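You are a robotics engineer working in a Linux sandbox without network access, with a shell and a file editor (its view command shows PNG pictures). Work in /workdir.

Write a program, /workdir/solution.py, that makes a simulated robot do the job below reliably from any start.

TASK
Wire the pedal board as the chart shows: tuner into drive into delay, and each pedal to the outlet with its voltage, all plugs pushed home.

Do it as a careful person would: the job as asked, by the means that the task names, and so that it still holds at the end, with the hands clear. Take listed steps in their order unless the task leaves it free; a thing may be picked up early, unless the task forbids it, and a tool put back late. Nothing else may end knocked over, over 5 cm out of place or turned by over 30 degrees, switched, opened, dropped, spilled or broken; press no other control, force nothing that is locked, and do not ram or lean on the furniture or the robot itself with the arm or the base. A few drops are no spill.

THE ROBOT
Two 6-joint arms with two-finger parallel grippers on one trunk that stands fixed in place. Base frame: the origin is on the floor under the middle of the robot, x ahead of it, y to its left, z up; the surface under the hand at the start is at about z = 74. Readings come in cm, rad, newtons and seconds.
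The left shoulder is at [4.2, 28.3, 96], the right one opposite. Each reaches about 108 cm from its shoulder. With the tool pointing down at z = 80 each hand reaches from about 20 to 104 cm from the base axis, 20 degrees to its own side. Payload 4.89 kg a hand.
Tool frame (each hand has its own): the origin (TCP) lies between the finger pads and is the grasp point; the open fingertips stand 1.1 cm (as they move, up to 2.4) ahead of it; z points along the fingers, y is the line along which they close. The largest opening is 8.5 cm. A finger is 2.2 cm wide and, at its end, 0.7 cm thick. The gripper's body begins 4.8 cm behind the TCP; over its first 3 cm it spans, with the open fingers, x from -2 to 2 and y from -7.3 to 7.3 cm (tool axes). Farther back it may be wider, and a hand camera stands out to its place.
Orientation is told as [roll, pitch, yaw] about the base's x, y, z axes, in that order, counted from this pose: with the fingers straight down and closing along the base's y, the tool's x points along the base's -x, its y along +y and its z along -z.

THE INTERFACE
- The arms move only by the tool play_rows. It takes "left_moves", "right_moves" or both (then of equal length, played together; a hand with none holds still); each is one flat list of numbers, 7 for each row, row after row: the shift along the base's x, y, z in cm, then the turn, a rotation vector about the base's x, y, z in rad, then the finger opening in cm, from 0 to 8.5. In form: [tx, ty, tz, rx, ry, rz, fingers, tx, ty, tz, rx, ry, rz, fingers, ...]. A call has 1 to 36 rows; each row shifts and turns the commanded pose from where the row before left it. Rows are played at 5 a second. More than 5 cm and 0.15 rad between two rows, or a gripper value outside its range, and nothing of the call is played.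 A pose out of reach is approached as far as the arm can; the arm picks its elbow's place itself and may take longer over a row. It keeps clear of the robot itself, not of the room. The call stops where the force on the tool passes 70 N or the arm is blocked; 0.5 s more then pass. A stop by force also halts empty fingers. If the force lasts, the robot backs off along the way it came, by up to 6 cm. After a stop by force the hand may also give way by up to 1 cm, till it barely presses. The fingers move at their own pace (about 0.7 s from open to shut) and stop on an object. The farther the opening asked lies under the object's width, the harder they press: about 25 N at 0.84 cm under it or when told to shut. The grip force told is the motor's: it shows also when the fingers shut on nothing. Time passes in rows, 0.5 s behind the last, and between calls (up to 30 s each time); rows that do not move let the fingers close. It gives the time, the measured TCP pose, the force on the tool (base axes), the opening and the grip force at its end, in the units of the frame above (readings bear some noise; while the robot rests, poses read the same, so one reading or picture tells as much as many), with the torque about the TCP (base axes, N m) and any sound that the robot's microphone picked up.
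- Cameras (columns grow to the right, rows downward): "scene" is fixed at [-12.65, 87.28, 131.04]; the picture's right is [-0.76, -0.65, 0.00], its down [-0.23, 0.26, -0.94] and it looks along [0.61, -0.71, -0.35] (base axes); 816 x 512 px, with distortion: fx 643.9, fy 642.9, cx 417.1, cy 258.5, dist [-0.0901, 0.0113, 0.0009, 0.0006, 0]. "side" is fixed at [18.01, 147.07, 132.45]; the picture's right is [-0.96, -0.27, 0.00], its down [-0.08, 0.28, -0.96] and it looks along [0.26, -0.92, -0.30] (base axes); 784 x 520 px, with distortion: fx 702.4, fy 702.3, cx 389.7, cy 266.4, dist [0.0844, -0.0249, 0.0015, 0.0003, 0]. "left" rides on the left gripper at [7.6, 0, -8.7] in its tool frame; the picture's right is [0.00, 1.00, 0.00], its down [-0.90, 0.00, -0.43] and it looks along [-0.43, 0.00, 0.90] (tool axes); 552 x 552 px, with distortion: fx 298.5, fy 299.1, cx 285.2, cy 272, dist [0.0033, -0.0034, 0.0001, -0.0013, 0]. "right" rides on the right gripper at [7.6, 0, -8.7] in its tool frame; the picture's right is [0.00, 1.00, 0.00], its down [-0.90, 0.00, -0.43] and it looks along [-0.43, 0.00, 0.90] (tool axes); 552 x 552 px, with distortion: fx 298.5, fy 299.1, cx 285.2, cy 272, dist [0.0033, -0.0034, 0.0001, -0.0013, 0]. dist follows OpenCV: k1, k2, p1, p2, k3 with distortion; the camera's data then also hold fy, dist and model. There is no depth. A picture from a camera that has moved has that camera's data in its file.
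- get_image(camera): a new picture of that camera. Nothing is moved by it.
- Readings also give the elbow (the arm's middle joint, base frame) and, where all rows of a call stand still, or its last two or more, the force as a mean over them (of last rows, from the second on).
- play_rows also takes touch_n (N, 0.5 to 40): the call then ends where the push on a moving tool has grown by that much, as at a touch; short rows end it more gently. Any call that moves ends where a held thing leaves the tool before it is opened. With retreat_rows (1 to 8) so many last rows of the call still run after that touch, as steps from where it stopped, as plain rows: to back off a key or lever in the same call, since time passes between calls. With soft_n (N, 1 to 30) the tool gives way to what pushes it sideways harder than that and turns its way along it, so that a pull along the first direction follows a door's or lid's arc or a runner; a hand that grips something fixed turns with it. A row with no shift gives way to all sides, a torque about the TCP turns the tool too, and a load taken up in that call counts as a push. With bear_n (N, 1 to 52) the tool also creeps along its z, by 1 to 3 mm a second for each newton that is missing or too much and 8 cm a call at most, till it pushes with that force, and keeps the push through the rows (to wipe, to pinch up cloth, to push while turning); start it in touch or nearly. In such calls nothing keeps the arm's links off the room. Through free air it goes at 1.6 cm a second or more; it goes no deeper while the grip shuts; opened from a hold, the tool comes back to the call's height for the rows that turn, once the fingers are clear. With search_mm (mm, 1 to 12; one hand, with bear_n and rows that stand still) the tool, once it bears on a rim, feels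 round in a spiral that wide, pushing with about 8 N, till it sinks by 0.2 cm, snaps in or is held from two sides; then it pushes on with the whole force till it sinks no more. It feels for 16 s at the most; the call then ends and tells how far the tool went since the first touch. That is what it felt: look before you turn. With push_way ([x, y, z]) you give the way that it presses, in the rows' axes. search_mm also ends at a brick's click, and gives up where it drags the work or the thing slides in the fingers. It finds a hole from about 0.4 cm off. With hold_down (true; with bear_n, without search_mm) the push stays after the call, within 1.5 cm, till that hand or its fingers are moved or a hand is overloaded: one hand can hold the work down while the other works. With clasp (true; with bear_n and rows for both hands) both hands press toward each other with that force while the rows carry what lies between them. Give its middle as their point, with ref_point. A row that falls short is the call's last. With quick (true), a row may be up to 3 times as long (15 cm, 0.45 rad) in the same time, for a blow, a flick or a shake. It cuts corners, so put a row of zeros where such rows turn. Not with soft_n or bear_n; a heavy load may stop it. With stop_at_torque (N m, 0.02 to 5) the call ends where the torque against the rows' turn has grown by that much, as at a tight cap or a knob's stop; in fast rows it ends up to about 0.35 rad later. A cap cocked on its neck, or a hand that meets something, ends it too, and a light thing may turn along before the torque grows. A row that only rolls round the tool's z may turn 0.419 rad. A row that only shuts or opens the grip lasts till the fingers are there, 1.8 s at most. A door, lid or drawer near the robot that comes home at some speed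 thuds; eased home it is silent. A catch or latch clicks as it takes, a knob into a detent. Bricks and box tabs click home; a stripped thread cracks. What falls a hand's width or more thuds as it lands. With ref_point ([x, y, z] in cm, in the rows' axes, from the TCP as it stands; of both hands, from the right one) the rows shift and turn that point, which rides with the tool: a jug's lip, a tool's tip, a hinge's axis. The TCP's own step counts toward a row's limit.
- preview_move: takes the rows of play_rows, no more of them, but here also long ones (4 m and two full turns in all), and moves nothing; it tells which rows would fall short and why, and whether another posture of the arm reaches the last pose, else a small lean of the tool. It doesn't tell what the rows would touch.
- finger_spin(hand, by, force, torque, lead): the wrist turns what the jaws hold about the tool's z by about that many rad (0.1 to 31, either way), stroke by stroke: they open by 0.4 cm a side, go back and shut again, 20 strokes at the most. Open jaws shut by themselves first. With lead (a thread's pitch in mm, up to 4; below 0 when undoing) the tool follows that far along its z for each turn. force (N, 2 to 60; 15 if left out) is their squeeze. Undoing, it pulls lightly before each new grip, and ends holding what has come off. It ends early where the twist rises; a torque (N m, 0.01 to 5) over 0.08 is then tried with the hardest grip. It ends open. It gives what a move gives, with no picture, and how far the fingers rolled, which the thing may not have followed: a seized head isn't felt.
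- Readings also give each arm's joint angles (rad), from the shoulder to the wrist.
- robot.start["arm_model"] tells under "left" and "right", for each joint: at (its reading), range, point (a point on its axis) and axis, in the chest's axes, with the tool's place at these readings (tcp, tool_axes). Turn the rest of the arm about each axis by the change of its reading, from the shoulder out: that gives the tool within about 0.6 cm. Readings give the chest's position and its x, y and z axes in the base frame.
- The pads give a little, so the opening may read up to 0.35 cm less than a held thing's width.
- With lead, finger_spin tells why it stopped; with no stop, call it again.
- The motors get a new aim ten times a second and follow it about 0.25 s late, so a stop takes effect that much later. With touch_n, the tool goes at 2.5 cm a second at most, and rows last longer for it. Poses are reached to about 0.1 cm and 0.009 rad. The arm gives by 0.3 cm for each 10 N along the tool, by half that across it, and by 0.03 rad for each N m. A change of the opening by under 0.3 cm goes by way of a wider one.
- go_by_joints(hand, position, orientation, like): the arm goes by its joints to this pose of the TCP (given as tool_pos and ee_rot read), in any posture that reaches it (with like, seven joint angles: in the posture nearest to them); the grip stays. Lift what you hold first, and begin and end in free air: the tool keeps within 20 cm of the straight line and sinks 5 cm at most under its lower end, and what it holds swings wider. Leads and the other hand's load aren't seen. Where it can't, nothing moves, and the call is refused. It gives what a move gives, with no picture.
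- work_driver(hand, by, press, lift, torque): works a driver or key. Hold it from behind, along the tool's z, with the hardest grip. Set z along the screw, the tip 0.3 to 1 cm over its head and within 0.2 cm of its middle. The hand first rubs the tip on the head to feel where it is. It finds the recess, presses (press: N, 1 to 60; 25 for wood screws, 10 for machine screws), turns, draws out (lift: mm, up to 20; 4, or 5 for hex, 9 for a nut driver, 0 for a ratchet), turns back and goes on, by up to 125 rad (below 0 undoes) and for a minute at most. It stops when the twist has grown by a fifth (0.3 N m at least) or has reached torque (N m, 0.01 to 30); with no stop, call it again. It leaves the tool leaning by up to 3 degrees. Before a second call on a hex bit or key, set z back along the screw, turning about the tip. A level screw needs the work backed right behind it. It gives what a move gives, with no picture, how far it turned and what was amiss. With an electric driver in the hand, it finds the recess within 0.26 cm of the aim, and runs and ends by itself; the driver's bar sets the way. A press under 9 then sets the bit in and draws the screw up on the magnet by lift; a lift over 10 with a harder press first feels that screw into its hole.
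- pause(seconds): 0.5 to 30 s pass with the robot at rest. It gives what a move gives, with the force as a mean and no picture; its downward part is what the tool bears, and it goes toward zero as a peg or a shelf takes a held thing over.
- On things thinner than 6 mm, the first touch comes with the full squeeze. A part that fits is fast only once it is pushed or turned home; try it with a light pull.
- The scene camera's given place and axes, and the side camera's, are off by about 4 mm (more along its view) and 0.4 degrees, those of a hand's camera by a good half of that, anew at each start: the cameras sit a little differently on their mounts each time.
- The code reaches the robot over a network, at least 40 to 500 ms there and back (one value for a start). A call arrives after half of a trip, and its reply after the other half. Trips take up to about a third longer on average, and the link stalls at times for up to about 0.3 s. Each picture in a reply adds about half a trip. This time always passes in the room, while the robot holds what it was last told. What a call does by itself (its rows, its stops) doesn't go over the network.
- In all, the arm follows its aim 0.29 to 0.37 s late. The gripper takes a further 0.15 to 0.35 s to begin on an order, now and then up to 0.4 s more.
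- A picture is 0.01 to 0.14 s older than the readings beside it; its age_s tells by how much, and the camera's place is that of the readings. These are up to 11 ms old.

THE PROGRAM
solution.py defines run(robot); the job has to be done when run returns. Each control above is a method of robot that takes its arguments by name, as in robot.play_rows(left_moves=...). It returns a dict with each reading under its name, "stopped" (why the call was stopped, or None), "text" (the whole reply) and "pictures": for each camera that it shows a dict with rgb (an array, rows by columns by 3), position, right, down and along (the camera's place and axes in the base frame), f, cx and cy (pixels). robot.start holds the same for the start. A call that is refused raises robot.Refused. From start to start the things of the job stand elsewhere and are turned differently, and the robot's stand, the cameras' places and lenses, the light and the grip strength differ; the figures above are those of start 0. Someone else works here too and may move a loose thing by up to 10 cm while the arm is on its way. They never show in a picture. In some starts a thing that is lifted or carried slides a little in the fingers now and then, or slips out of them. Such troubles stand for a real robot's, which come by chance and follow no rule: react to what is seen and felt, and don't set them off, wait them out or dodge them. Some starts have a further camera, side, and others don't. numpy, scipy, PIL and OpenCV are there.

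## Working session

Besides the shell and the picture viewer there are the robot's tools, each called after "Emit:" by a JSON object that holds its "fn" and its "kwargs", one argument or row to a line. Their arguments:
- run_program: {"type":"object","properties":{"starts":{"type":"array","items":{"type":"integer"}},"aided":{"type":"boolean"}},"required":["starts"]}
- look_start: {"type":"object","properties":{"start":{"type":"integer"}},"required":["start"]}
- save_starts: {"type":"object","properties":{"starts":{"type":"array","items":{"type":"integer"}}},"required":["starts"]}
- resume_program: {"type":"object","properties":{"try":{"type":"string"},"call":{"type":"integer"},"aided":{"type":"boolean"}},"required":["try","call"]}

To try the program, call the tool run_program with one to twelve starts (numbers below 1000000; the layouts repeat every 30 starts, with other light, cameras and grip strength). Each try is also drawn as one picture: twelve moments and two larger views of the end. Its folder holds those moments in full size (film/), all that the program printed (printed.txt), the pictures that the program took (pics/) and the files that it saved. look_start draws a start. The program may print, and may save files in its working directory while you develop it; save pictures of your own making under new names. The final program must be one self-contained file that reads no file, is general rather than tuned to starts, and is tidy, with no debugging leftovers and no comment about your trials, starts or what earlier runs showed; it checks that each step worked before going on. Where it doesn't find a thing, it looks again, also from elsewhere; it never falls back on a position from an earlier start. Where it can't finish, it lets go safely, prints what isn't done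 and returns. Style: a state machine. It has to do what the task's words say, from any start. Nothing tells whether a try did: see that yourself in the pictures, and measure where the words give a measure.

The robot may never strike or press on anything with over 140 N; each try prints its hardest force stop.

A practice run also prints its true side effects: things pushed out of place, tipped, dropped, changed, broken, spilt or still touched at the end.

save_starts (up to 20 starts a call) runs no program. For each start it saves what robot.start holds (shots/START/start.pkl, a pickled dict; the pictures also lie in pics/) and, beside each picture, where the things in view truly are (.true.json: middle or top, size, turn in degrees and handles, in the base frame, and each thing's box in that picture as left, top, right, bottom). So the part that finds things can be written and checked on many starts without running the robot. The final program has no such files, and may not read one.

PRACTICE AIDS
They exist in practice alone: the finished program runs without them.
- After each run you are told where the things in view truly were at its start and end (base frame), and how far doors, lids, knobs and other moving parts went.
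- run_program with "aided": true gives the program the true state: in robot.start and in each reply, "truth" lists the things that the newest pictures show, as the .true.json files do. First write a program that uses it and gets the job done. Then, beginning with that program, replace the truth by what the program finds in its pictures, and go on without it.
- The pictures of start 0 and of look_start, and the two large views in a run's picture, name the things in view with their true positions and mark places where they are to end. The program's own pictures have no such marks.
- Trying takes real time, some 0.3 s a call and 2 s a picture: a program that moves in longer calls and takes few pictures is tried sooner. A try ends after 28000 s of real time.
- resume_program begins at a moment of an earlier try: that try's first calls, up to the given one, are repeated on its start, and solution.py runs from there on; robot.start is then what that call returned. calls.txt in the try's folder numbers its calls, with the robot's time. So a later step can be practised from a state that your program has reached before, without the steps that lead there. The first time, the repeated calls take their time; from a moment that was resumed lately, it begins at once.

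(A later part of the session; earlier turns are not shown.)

Emit:
{"fn": "run_program", "kwargs": {
  "starts": [244,245,246,247,248,249,250,251,252,253,254,255]
}}

```text
start 244: the program ran to its end; ended at 563 s after 200 calls; force stops 0; side effects: none; picture: runs/030_start244/film.png
truly, at the start (base frame, cm): red patch lead middle [66.5, 4.6, 74.4]; jack plug middle [76.9, 12.0, 74.7], turned -77.0 degrees; jack plug middle [79.2, 2.6, 74.7], turned -77.0 degrees; blue patch lead middle [66.8, -13.8, 74.3]; jack plug middle [78.5, -8.6, 74.7], turned -88.0 degrees; jack plug middle [78.8, -18.2, 74.7], turned -88.0 degrees; power lead middle [56.3, 16.1, 73.7]; power plug middle [61.7, 26.7, 74.6], turned -52.0 degrees; power plug middle [67.7, 19.2, 74.6], turned -52.0 degrees; power lead middle [66.6, 2.5, 74.2]; power plug middle [77.6, 6.8, 74.6], turned -92.0 degrees; power plug middle [77.2, -2.8, 74.6], turned -92.0 degrees; power lead middle [62.7, -32.4, 74.2]; power plug middle [70.6, -23.5, 74.6], turned -66.0 degrees; power plug middle [74.6, -32.2, 74.6], turned -66.0 degrees
truly, at the end (base frame, cm): red patch lead middle [74.0, 14.9, 75.8]; jack plug middle [85.7, 18.0, 77.4], turned -90.0 degrees; jack plug middle [85.7, 11.8, 77.4], turned -90.0 degrees; blue patch lead middle [74.9, -3.9, 75.7]; jack plug middle [85.7, 5.8, 77.4], turned -90.0 degrees; jack plug middle [85.7, -13.8, 77.4], turned -91.0 degrees; power lead middle [75.4, 9.9, 76.3]; power plug middle [85.1, 21.0, 77.4], turned -90.0 degrees; power plug middle [85.1, -1.0, 77.4], turned -90.0 degrees; power lead middle [74.8, 0.6, 75.6]; power plug middle [85.1, 8.8, 77.4], turned -90.0 degrees; power plug middle [85.1, -7.0, 77.4], turned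 -90.0 degrees; power lead middle [74.5, -10.1, 75.7]; power plug middle [85.1, -4.0, 77.4], turned -90.0 degrees; power plug middle [85.1, -16.8, 77.4], turned -90.0 degrees
tuner out: home
drive in: home
drive out: home
delay in: home
supply 18V: home
drive 18V: home
supply 12V: home
delay 12V: home
supply 9V: home
tuner 9V: home
All ten plugs are home.

start 245: the program ran to its end; ended at 610 s after 215 calls; force stops 0; side effects: none; picture: runs/030_start245/film.png
truly, at the start (base frame, cm): red patch lead middle [49.2, 10.4, 74.3]; jack plug middle [61.8, 12.2, 74.7], turned -103.0 degrees; jack plug middle [59.6, 2.9, 74.7], turned -103.0 degrees; blue patch lead middle [55.1, -8.1, 74.4]; jack plug middle [67.9, -7.9, 74.7], turned -110.0 degrees; jack plug middle [64.5, -16.9, 74.7], turned -111.0 degrees; power lead middle [60.0, 36.0, 74.2]; power plug middle [71.9, 35.8, 74.6], turned -115.0 degrees; power plug middle [67.8, 27.1, 74.6], turned -115.0 degrees; power lead middle [58.2, -7.7, 74.2]; power plug middle [69.0, -2.6, 74.6], turned -89.0 degrees; power plug middle [69.2, -12.2, 74.6], turned -89.0 degrees; power lead middle [50.1, -27.0, 74.2]; power plug middle [61.6, -24.2, 74.6], turned -100.0 degrees; power plug middle [59.9, -33.6, 74.6], turned -100.0 degrees
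truly, at the end (base frame, cm): red patch lead middle [64.0, 15.0, 75.7]; jack plug middle [75.7, 18.0, 77.4], turned -90.0 degrees; jack plug middle [75.7, 11.8, 77.4], turned -90.0 degrees; blue patch lead middle [64.9, -3.8, 75.7]; jack plug middle [75.7, 5.8, 77.4], turned -90.0 degrees; jack plug middle [75.7, -13.8, 77.4], turned -90.0 degrees; power lead middle [65.4, 9.9, 76.2]; power plug middle [75.1, 21.0, 77.4], turned -90.0 degrees; power plug middle [75.1, -1.0, 77.4], turned -90.0 degrees; power lead middle [64.7, 1.0, 75.5]; power plug middle [75.1, 8.8, 77.4], turned -90.0 degrees; power plug middle [75.1, -7.0, 77.4], turned -90.0 degrees; power lead middle [64.5, -10.1, 75.7]; power plug middle [75.1, -4.0, 77.4], turned -90.0 degrees; power plug middle [75.1, -16.8, 77.4], turned -90.0 degrees
tuner out: home
drive in: home
drive out: home
delay in: home
drive 18V: home
supply 18V: home
supply 12V: home
delay 12V: home
supply 9V: home
tuner 9V: home
All ten plugs are home.

start 246: the program ran to its end; ended at 588 s after 201 calls; force stops 0; side effects: none; picture: runs/030_start246/film.png
truly, at the start (base frame, cm): red patch lead middle [47.0, -1.0, 74.4]; jack plug middle [59.0, 3.4, 74.7], turned -92.0 degrees; jack plug middle [58.6, -6.2, 74.7], turned -91.0 degrees; blue patch lead middle [46.9, -18.1, 74.5]; jack plug middle [59.7, -17.9, 74.7], turned -111.0 degrees; jack plug middle [56.3, -26.8, 74.7], turned -111.0 degrees; power lead middle [48.1, 22.6, 74.2]; power plug middle [58.5, 28.2, 74.6], turned -85.0 degrees; power plug middle [59.3, 18.7, 74.6], turned -85.0 degrees; power lead middle [48.2, -10.1, 74.2]; power plug middle [57.0, -2.1, 74.6], turned -74.0 degrees; power plug middle [59.9, -11.3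, 74.6], turned -72.0 degrees; power lead middle [54.1, -23.2, 74.2]; power plug middle [65.9, -23.0, 74.6], turned -113.0 degrees; power plug middle [62.3, -31.8, 74.6], turned -113.0 degrees
truly, at the end (base frame, cm): red patch lead middle [59.0, 5.1, 75.8]; jack plug middle [70.7, 8.0, 77.4], turned -90.0 degrees; jack plug middle [70.7, 1.8, 77.4], turned -90.0 degrees; blue patch lead middle [59.9, -14.1, 75.7]; jack plug middle [70.7, -4.2, 77.4], turned -90.0 degrees; jack plug middle [70.7, -23.8, 77.4], turned -91.0 degrees; power lead middle [60.4, -0.4, 76.7]; power plug middle [70.1, -11.0, 77.4], turned 90.0 degrees; power plug middle [70.1, 11.0, 77.4], turned -90.0 degrees; power lead middle [59.8, -9.5, 75.6]; power plug middle [70.1, -1.2, 77.4], turned -90.0 degrees; power plug middle [70.1, -17.0, 77.4], turned -90.0 degrees; power lead middle [59.5, -20.9, 76.3]; power plug middle [70.1, -26.8, 77.4], turned 90.0 degrees; power plug middle [70.1, -14.0, 77.4], turned -90.0 degrees
tuner out: home
drive in: home
delay in: home
drive out: home
supply 18V: home
drive 18V: home
supply 12V: home
delay 12V: home
tuner 9V: home
supply 9V: home
All ten plugs are home.

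start 247: the program ran to its end; ended at 644 s after 213 calls; force stops 0; side effects: none; picture: runs/030_start247/film.png
truly, at the start (base frame, cm): red patch lead middle [50.5, 17.1, 74.3]; jack plug middle [62.9, 20.2, 74.7], turned -98.0 degrees; jack plug middle [61.6, 10.7, 74.7], turned -98.0 degrees; blue patch lead middle [57.9, -18.8, 74.3]; jack plug middle [66.4, -9.2, 74.7], turned -64.0 degrees; jack plug middle [70.7, -17.8, 74.7], turned -63.0 degrees; power lead middle [65.3, 36.7, 74.2]; power plug middle [76.0, 42.0, 74.6], turned -88.0 degrees; power plug middle [76.4, 32.4, 74.6], turned -88.0 degrees; power lead middle [58.1, 3.9, 74.2]; power plug middle [69.7, 6.6, 74.6], turned -101.0 degrees; power plug middle [67.9, -2.8, 74.6], turned -101.0 degrees; power lead middle [63.9, -34.7, 74.2]; power plug middle [72.3, -26.3, 74.6], turned -69.0 degrees; power plug middle [75.8, -35.3, 74.6], turned -69.0 degrees
truly, at the end (base frame, cm): red patch lead middle [64.0, 15.1, 75.8]; jack plug middle [75.7, 18.0, 77.4], turned -90.0 degrees; jack plug middle [75.7, 11.8, 77.4], turned -90.0 degrees; blue patch lead middle [64.9, -3.9, 75.7]; jack plug middle [75.7, 5.8, 77.4], turned -90.0 degrees; jack plug middle [75.7, -13.8, 77.4], turned -90.0 degrees; power lead middle [65.4, 10.4, 76.6]; power plug middle [75.1, -1.0, 77.4], turned -90.0 degrees; power plug middle [75.1, 21.0, 77.4], turned 88.0 degrees; power lead middle [64.7, 0.1, 76.1]; power plug middle [75.1, -7.0, 77.4], turned 90.0 degrees; power plug middle [75.1, 8.8, 77.4], turned -90.0 degrees; power lead middle [64.5, -10.1, 75.7]; power plug middle [75.1, -4.0, 77.4], turned -90.0 degrees; power plug middle [75.1, -16.8, 77.4], turned -90.0 degrees
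tuner out: home
drive in: home
drive out: home
delay in: home
drive 18V: home
supply 18V: home
supply 12V: home
delay 12V: home
supply 9V: home
tuner 9V: home
All ten plugs are home.

start 248: the program ran to its end; ended at 578 s after 217 calls; force stops 0; side effects: none; picture: runs/030_start248/film.png
truly, at the start (base frame, cm): red patch lead middle [48.0, 16.8, 74.3]; jack plug middle [59.5, 21.4, 74.7], turned -85.0 degrees; jack plug middle [60.3, 11.9, 74.7], turned -85.0 degrees; blue patch lead middle [45.5, -6.0, 74.3]; jack plug middle [58.0, -8.1, 74.7], turned -122.0 degrees; jack plug middle [53.0, -16.3, 74.7], turned -122.0 degrees; power lead middle [34.8, 23.2, 73.5]; power plug middle [44.9, 29.2, 74.6], turned -83.0 degrees; power plug middle [46.1, 19.9, 74.6], turned -82.0 degrees; power lead middle [49.1, 5.9, 74.2]; power plug middle [60.8, 8.2, 74.6], turned -103.0 degrees; power plug middle [58.6, -1.2, 74.6], turned -103.0 degrees; power lead middle [47.6, -31.8, 74.2]; power plug middle [57.4, -25.2, 74.6], turned -80.0 degrees; power plug middle [59.2, -34.6, 74.6], turned -80.0 degrees; wiring chart middle [95.0, 6.8, 87.3], turned -88.0 degrees
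truly, at the end (base frame, cm): red patch lead middle [53.9, 16.2, 75.9]; jack plug middle [65.7, 18.0, 77.4], turned -90.0 degrees; jack plug middle [65.7, 11.8, 77.4], turned -90.0 degrees; blue patch lead middle [54.9, -3.9, 75.7]; jack plug middle [65.7, 5.8, 77.4], turned -89.0 degrees; jack plug middle [65.7, -13.8, 77.4], turned -90.0 degrees; power lead middle [55.5, 10.5, 76.7]; power plug middle [65.1, -1.0, 77.4], turned -90.0 degrees; power plug middle [65.1, 21.0, 77.4], turned 90.0 degrees; power lead middle [54.8, 0.1, 76.2]; power plug middle [65.1, -7.0, 77.4], turned 90.0 degrees; power plug middle [65.1, 8.8, 77.4], turned -90.0 degrees; power lead middle [54.5, -10.1, 75.6]; power plug middle [65.1, -4.0, 77.4], turned -90.0 degrees; power plug middle [65.1, -16.8, 77.4], turned -90.0 degrees
drive in: home
tuner out: home
drive out: home
delay in: home
drive 18V: home
supply 18V: home
supply 12V: home
delay 12V: home
supply 9V: home
tuner 9V: home
All ten plugs are home.

start 249: the program ran to its end; ended at 569 s after 200 calls; force stops 0; side effects: none; picture: runs/030_start249/film.png
truly, at the start (base frame, cm): red patch lead middle [58.6, 19.6, 74.3]; jack plug middle [71.2, 21.4, 74.7], turned -104.0 degrees; jack plug middle [69.0, 12.1, 74.7], turned -104.0 degrees; blue patch lead middle [57.8, -10.7, 74.3]; jack plug middle [70.1, -7.5, 74.7], turned -98.0 degrees; jack plug middle [68.9, -17.0, 74.7], turned -98.0 degrees; power lead middle [60.5, 30.0, 74.2]; power plug middle [71.1, 35.3, 74.6], turned -88.0 degrees; power plug middle [71.5, 25.7, 74.6], turned -88.0 degrees; power lead middle [60.3, 2.2, 74.2]; power plug middle [71.2, 6.8, 74.6], turned -91.0 degrees; power plug middle [71.1, -2.8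, 74.6], turned -91.0 degrees; power lead middle [52.7, -23.4, 74.0]; power plug middle [59.2, -13.5, 74.6], turned -57.0 degrees; power plug middle [64.4, -21.4, 74.6], turned -57.0 degrees
truly, at the end (base frame, cm): red patch lead middle [69.0, 14.8, 75.7]; jack plug middle [80.7, 18.0, 77.4], turned -90.0 degrees; jack plug middle [80.7, 11.8, 77.4], turned -90.0 degrees; blue patch lead middle [69.9, -4.0, 75.6]; jack plug middle [80.7, 5.8, 77.4], turned -90.0 degrees; jack plug middle [80.7, -13.8, 77.4], turned -90.0 degrees; power lead middle [70.4, 9.9, 76.2]; power plug middle [80.1, 21.0, 77.4], turned -90.0 degrees; power plug middle [80.1, -1.0, 77.4], turned -90.0 degrees; power lead middle [69.8, 0.5, 75.5]; power plug middle [80.1, 8.8, 77.4], turned -90.0 degrees; power plug middle [80.1, -7.0, 77.4], turned -90.0 degrees; power lead middle [69.5, -10.8, 76.2]; power plug middle [80.1, -16.8, 77.4], turned 90.0 degrees; power plug middle [80.1, -4.0, 77.4], turned -90.0 degrees
drive in: home
tuner out: home
drive out: home
delay in: home
supply 18V: home
drive 18V: home
supply 12V: home
delay 12V: home
supply 9V: home
tuner 9V: home
All ten plugs are home.

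start 250: the program ran to its end; ended at 597 s after 215 calls; force stops 0; side effects: none; picture: runs/030_start250/film.png
truly, at the start (base frame, cm): red patch lead middle [46.9, 12.0, 74.4]; jack plug middle [56.6, 21.0, 74.7], turned -68.0 degrees; jack plug middle [59.5, 11.2, 74.7], turned -69.0 degrees; blue patch lead middle [41.8, -0.7, 74.1]; jack plug middle [54.3, 1.9, 74.7], turned -100.0 degrees; jack plug middle [52.7, -7.4, 74.7], turned -100.0 degrees; power lead middle [56.3, 23.7, 74.2]; power plug middle [67.3, 28.3, 74.6], turned -91.0 degrees; power plug middle [67.1, 18.7, 74.6], turned -91.0 degrees; power lead middle [52.5, 4.4, 74.2]; power plug middle [64.2, 6.1, 74.6], turned -105.0 degrees; power plug middle [61.7, -3.1, 74.6], turned -105.0 degrees; power lead middle [54.1, -13.3, 74.2]; power plug middle [66.5, -13.6, 74.6], turned -121.0 degrees; power plug middle [61.5, -21.8, 74.6], turned -121.0 degrees
truly, at the end (base frame, cm): red patch lead middle [59.0, 14.7, 75.8]; jack plug middle [70.7, 18.0, 77.4], turned -90.0 degrees; jack plug middle [70.7, 11.8, 77.4], turned -90.0 degrees; blue patch lead middle [59.9, -3.7, 75.7]; jack plug middle [70.7, 5.8, 77.4], turned -90.0 degrees; jack plug middle [70.7, -13.8, 77.4], turned -90.0 degrees; power lead middle [60.5, 10.6, 76.4]; power plug middle [70.1, -1.0, 77.4], turned -90.0 degrees; power plug middle [70.1, 21.0, 77.4], turned 90.0 degrees; power lead middle [59.8, 0.4, 75.5]; power plug middle [70.1, 8.8, 77.4], turned -90.0 degrees; power plug middle [70.1, -7.0, 77.4], turned -90.0 degrees; power lead middle [59.6, -10.4, 76.5]; power plug middle [70.1, -16.8, 77.4], turned 90.0 degrees; power plug middle [70.0, -4.0, 77.3], turned -90.0 degrees
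drive in: home
tuner out: home
drive out: home
delay in: home
supply 18V: home
drive 18V: home
supply 12V: home
delay 12V: home
supply 9V: home
tuner 9V: home
All ten plugs are home.

start 251: the program ran to its end; ended at 699 s after 243 calls; force stops 0; side effects: none; picture: runs/030_start251/film.png
truly, at the start (base frame, cm): red patch lead middle [51.4, 15.1, 74.3]; jack plug middle [61.9, 22.3, 74.7], turned -77.0 degrees; jack plug middle [64.0, 13.0, 74.7], turned -77.0 degrees; blue patch lead middle [55.3, -6.8, 74.4]; jack plug middle [65.0, 1.5, 74.7], turned -72.0 degrees; jack plug middle [68.0, -7.7, 74.7], turned -72.0 degrees; power lead middle [71.2, 33.9, 74.2]; power plug middle [77.1, 44.2, 74.6], turned -54.0 degrees; power plug middle [82.8, 36.5, 74.6], turned -54.0 degrees; power lead middle [53.0, -0.2, 74.2]; power plug middle [62.8, 6.4, 74.6], turned -79.0 degrees; power plug middle [64.6, -3.0, 74.6], turned -79.0 degrees; power lead middle [55.5, -19.5, 74.2]; power plug middle [66.2, -14.4, 74.6], turned -88.0 degrees; power plug middle [66.5, -24.0, 74.6], turned -88.0 degrees
truly, at the end (base frame, cm): red patch lead middle [64.0, 14.8, 75.7]; jack plug middle [75.7, 18.0, 77.4], turned -90.0 degrees; jack plug middle [75.7, 11.8, 77.4], turned -90.0 degrees; blue patch lead middle [64.9, -4.1, 75.7]; jack plug middle [75.7, 5.8, 77.4], turned -90.0 degrees; jack plug middle [75.7, -13.8, 77.4], turned -90.0 degrees; power lead middle [65.4, 10.0, 76.3]; power plug middle [75.1, 21.0, 77.4], turned -90.0 degrees; power plug middle [75.1, -1.0, 77.4], turned -90.0 degrees; power lead middle [65.1, -0.3, 75.8]; power plug middle [75.1, -7.0, 77.4], turned 90.0 degrees; power plug middle [75.1, 8.8,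 77.4], turned -90.0 degrees; power lead middle [64.5, -10.8, 76.3]; power plug middle [75.1, -16.8, 77.4], turned 90.0 degrees; power plug middle [75.1, -4.0, 77.4], turned -90.0 degrees
drive in: home
tuner out: home
delay in: home
drive out: home
supply 18V: home
drive 18V: home
drive out: home
supply 18V: home
supply 12V: home
delay 12V: home
supply 9V: home
tuner 9V: home
All ten plugs are home.

start 252: the program ran to its end; ended at 632 s after 216 calls; force stops 0; side effects: none; picture: runs/030_start252/film.png
truly, at the start (base frame, cm): red patch lead middle [54.3, 18.0, 74.3]; jack plug middle [67.0, 16.9, 74.7], turned -117.0 degrees; jack plug middle [62.7, 8.3, 74.7], turned -117.0 degrees; blue patch lead middle [56.3, -14.0, 74.8]; jack plug middle [68.8, -11.5, 74.7], turned -101.0 degrees; jack plug middle [67.0, -20.8, 74.7], turned -101.0 degrees; power lead middle [61.8, 20.2, 74.7]; power plug middle [67.0, 30.8, 74.6], turned -51.0 degrees; power plug middle [73.0, 23.4, 74.6], turned -51.0 degrees; power lead middle [58.6, -8.4, 74.2]; power plug middle [70.4, -6.7, 74.6], turned -105.0 degrees; power plug middle [67.9, -15.9, 74.6], turned -105.0 degrees; power lead middle [47.1, -20.5, 74.0]; power plug middle [59.0, -20.2, 74.6], turned -112.0 degrees; power plug middle [55.4, -29.0, 74.6], turned -112.0 degrees
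truly, at the end (base frame, cm): red patch lead middle [64.0, 9.8, 75.8]; jack plug middle [75.7, 13.0, 77.4], turned -90.0 degrees; jack plug middle [75.7, 6.8, 77.4], turned -90.0 degrees; blue patch lead middle [64.9, -9.0, 75.9]; jack plug middle [75.7, 0.8, 77.4], turned -90.0 degrees; jack plug middle [75.7, -18.8, 77.4], turned -90.0 degrees; power lead middle [65.7, 6.1, 76.4]; power plug middle [75.1, -6.0, 77.4], turned -90.0 degrees; power plug middle [75.1, 16.0, 77.4], turned 90.0 degrees; power lead middle [64.9, -3.1, 76.1]; power plug middle [75.1, -12.0, 77.4], turned -90.0 degrees; power plug middle [75.1, 3.8, 77.4], turned 90.0 degrees; power lead middle [64.5, -15.4, 75.8]; power plug middle [75.1, -9.0, 77.4], turned -90.0 degrees; power plug middle [75.1, -21.8, 77.5], turned -91.0 degrees
drive in: home
tuner out: home
drive out: home
delay in: home
supply 18V: home
drive 18V: home
supply 12V: home
delay 12V: home
supply 9V: home
tuner 9V: home
All ten plugs are home.

start 253: the program ran to its end; ended at 569 s after 203 calls; force stops 0; side effects: none; picture: runs/030_start253/film.png
truly, at the start (base frame, cm): red patch lead middle [66.0, 17.1, 74.4]; jack plug middle [78.2, 20.8, 74.7], turned -95.0 degrees; jack plug middle [77.4, 11.2, 74.7], turned -95.0 degrees; blue patch lead middle [62.9, -16.2, 74.4]; jack plug middle [73.9, -9.7, 74.7], turned -81.0 degrees; jack plug middle [75.3, -19.1, 74.7], turned -82.0 degrees; power lead middle [66.6, 33.4, 74.2]; power plug middle [77.4, 38.1, 74.6], turned -90.0 degrees; power plug middle [77.4, 28.5, 74.6], turned -90.0 degrees; power lead middle [65.6, 9.6, 74.2]; power plug middle [76.4, 14.5, 74.6], turned -89.0 degrees; power plug middle [76.5, 4.9, 74.6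], turned -89.0 degrees; power lead middle [68.2, -25.2, 74.2]; power plug middle [80.1, -25.5, 74.6], turned -115.0 degrees; power plug middle [75.9, -34.2, 74.6], turned -115.0 degrees
truly, at the end (base frame, cm): red patch lead middle [74.0, 14.8, 75.7]; jack plug middle [85.7, 18.0, 77.4], turned -90.0 degrees; jack plug middle [85.7, 11.8, 77.4], turned -90.0 degrees; blue patch lead middle [74.9, -3.9, 75.6]; jack plug middle [85.7, 5.8, 77.4], turned -90.0 degrees; jack plug middle [85.7, -13.8, 77.4], turned -90.0 degrees; power lead middle [75.4, 9.9, 76.2]; power plug middle [85.1, 21.0, 77.4], turned -90.0 degrees; power plug middle [85.1, -1.0, 77.4], turned -90.0 degrees; power lead middle [74.7, 1.0, 75.6]; power plug middle [85.1, 8.8, 77.4], turned -90.0 degrees; power plug middle [85.1, -7.0, 77.4], turned -90.0 degrees; power lead middle [74.5, -10.1, 75.7]; power plug middle [85.1, -4.0, 77.4], turned -90.0 degrees; power plug middle [85.1, -16.8, 77.4], turned -90.0 degrees
drive in: home
tuner out: home
drive out: home
delay in: home
drive 18V: home
supply 18V: home
supply 12V: home
delay 12V: home
supply 9V: home
tuner 9V: home
All ten plugs are home.

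start 254: the program ran to its end; ended at 744 s after 242 calls; force stops 0; side effects: none; picture: runs/030_start254/film.png
truly, at the start (base frame, cm): red patch lead middle [53.5, 6.8, 74.4]; jack plug middle [65.7, 10.6, 74.7], turned -95.0 degrees; jack plug middle [64.9, 1.1, 74.7], turned -95.0 degrees; blue patch lead middle [62.2, -17.2, 74.3]; jack plug middle [71.7, -8.6, 74.7], turned -70.0 degrees; jack plug middle [75.0, -17.7, 74.7], turned -70.0 degrees; power lead middle [65.0, 35.2, 74.2]; power plug middle [76.9, 35.4, 74.6], turned -113.0 degrees; power plug middle [73.2, 26.5, 74.6], turned -113.0 degrees; power lead middle [58.1, 2.5, 74.2]; power plug middle [69.2, 6.6, 74.6], turned -93.0 degrees; power plug middle [68.7, -3.0, 74.6], turned -93.0 degrees; power lead middle [59.6, -31.7, 74.2]; power plug middle [70.3, -26.6, 74.6], turned -89.0 degrees; power plug middle [70.5, -36.2, 74.6], turned -89.0 degrees
truly, at the end (base frame, cm): red patch lead middle [69.0, 15.0, 75.7]; jack plug middle [80.7, 18.0, 77.4], turned -90.0 degrees; jack plug middle [80.7, 11.8, 77.4], turned -90.0 degrees; blue patch lead middle [69.8, -3.9, 75.9]; jack plug middle [80.7, 5.8, 77.4], turned -90.0 degrees; jack plug middle [80.7, -13.8, 77.4], turned -90.0 degrees; power lead middle [70.4, 9.8, 76.4]; power plug middle [80.1, 21.0, 77.4], turned -90.0 degrees; power plug middle [80.1, -1.0, 77.4], turned -90.0 degrees; power lead middle [70.0, -0.2, 75.8]; power plug middle [80.1, -7.0, 77.4], turned 90.0 degrees; power plug middle [80.1, 8.8, 77.4], turned -90.0 degrees; power lead middle [69.5, -10.2, 75.6]; power plug middle [80.1, -4.0, 77.4], turned -90.0 degrees; power plug middle [80.1, -16.8, 77.4], turned -90.0 degrees
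tuner out: home
drive in: home
drive out: home
delay in: home
drive 18V: home
supply 18V: home
supply 12V: home
delay 12V: home
supply 9V: home
tuner 9V: home
All ten plugs are home.

start 255: the program ran to its end; ended at 551 s after 202 calls; force stops 0; side effects: none; picture: runs/030_start255/film.png
truly, at the start (base frame, cm): red patch lead middle [46.3, 15.0, 74.4]; jack plug middle [56.7, 21.2, 74.7], turned -85.0 degrees; jack plug middle [59.3, 11.9, 74.7], turned -82.0 degrees; blue patch lead middle [43.3, -19.9, 74.3]; jack plug middle [51.5, -10.1, 74.7], turned -62.0 degrees; jack plug middle [56.1, -18.5, 74.7], turned -62.0 degrees; power lead middle [52.6, 40.1, 74.2]; power plug middle [64.4, 39.5, 74.6], turned -116.0 degrees; power plug middle [60.2, 31.0, 74.6], turned -116.0 degrees; power lead middle [47.5, 13.2, 74.2]; power plug middle [59.1, 17.0, 74.6], turned -96.0 degrees; power plug middle [57.5, 7.3, 74.6], turned -88.0 degrees; power lead middle [54.4, -27.6, 74.2]; power plug middle [66.3, -26.9, 74.6], turned -110.0 degrees; power plug middle [62.9, -35.9, 74.6], turned -110.0 degrees
truly, at the end (base frame, cm): red patch lead middle [54.0, 14.7, 75.8]; jack plug middle [65.7, 18.0, 77.4], turned -90.0 degrees; jack plug middle [65.7, 11.8, 77.4], turned -90.0 degrees; blue patch lead middle [54.9, -4.0, 75.6]; jack plug middle [65.7, 5.8, 77.4], turned -90.0 degrees; jack plug middle [65.7, -13.8, 77.4], turned -90.0 degrees; power lead middle [55.4, 9.9, 76.4]; power plug middle [65.1, 21.0, 77.4], turned -90.0 degrees; power plug middle [65.1, -1.0, 77.4], turned -90.0 degrees; power lead middle [54.7, 0.2, 75.9]; power plug middle [65.1, -7.0, 77.4], turned 90.0 degrees; power plug middle [65.1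, 8.8, 77.4], turned -90.0 degrees; power lead middle [54.5, -10.9, 76.4]; power plug middle [65.1, -16.8, 77.5], turned 91.0 degrees; power plug middle [65.1, -4.0, 77.4], turned -90.0 degrees
drive in: home
tuner out: home
drive out: home
delay in: home
drive 18V: home
supply 18V: home
supply 12V: home
delay 12V: home
supply 9V: home
tuner 9V: home
All ten plugs are home.
```

View /workdir/runs/030_start251/film.png

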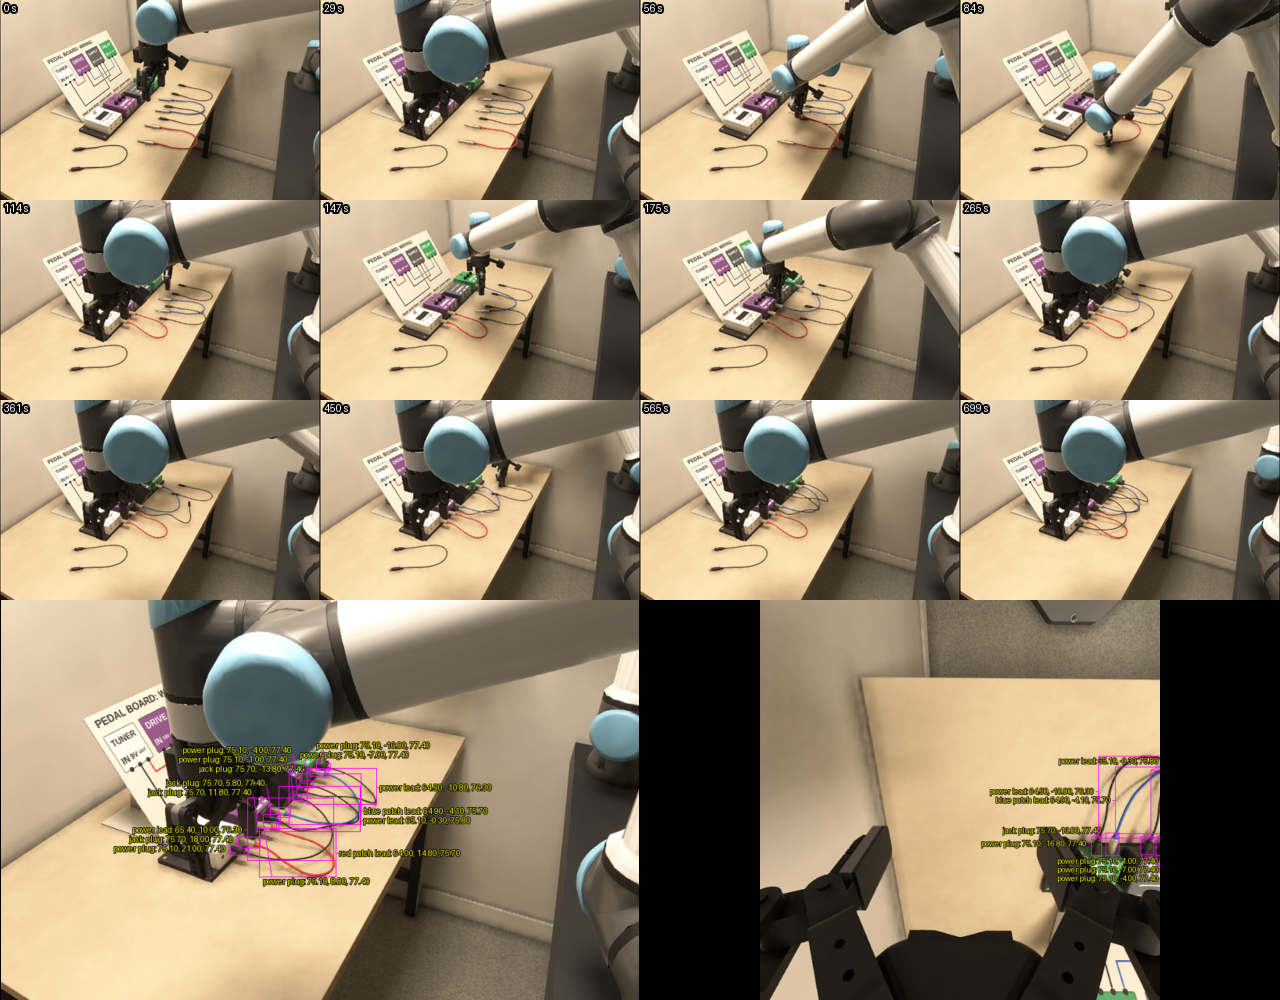

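```bash
cd /workdir; ls runs/030_start251; head -c 900 runs/030_start251/calls.txt; echo; for r in runs/030_*; do echo $r $(grep -c -i "left the tool" $r/calls.txt) $(grep -c -i thud $r/calls.txt) $(grep -c -i " pop" $r/calls.txt) $(grep -c -i "stopped" $r/calls.txt); done; md5sum solution.py
```

```text
calls.txt
film
film.png
pics
printed.txt
solution.py
1 1.4 s play_rows
2 1.6 s get_image
3 1.9 s get_image
4 4.2 s play_rows
5 4.3 s get_image
6 9.2 s play_rows
7 9.4 s get_image
8 11.8 s play_rows
9 12.0 s get_image
10 15.6 s play_rows
11 15.8 s get_image
12 18.1 s play_rows
13 18.3 s get_image
14 21.9 s play_rows
15 22.1 s get_image
16 25.3 s play_rows
17 25.5 s get_image
18 29.0 s play_rows
19 29.2 s get_image
20 31.6 s play_rows
21 31.7 s get_image
22 37.2 s play_rows
23 37.4 s get_image
24 40.6 s play_rows
25 40.8 s get_image
26 45.0 s play_rows
27 49.0 s play_rows
28 50.8 s play_rows
29 52.2 s play_rows
30 56.0 s play_rows
31 56.2 s get_image
32 58.6 s play_rows
33 60.8 s play_rows
34 64.0 s play_rows
35 65.4 s play_rows
36 67.3 s play_rows
37 68.5 s play_rows
38 70.5 s play_rows
39 70.7 s get_image
40 75.3 s play_rows
41 75.5 s get_image
42 78.0 s play_rows
43 82.0 s play_rows
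44 83.4 s play_rows
45 84.9 s play_rows
46 90.0 s play_r
runs/030_start244 0 0 0 0
runs/030_start245 0 0 0 0
runs/030_start246 0 0 0 0
runs/030_start247 0 0 0 0
runs/030_start248 0 0 0 0
runs/030_start249 0 0 0 0
runs/030_start250 0 0 0 0
runs/030_start251 0 0 0 0
runs/030_start252 0 0 0 0
runs/030_start253 0 0 0 0
runs/030_start254 0 0 0 0
runs/030_start255 0 0 0 0
b2a90094c7e91a0cd73d487f6fdb4ac2  solution.py
```

```bash
cd /workdir && md5sum solution.py dev/final_v5.py && wc -l solution.py && ls runs | tail -15
```

```text
b2a90094c7e91a0cd73d487f6fdb4ac2  solution.py
b2a90094c7e91a0cd73d487f6fdb4ac2  dev/final_v5.py
1611 solution.py
028_start52
028_start53
029_start0
030_start244
030_start245
030_start246
030_start247
030_start248
030_start249
030_start250
030_start251
030_start252
030_start253
030_start254
030_start255
```

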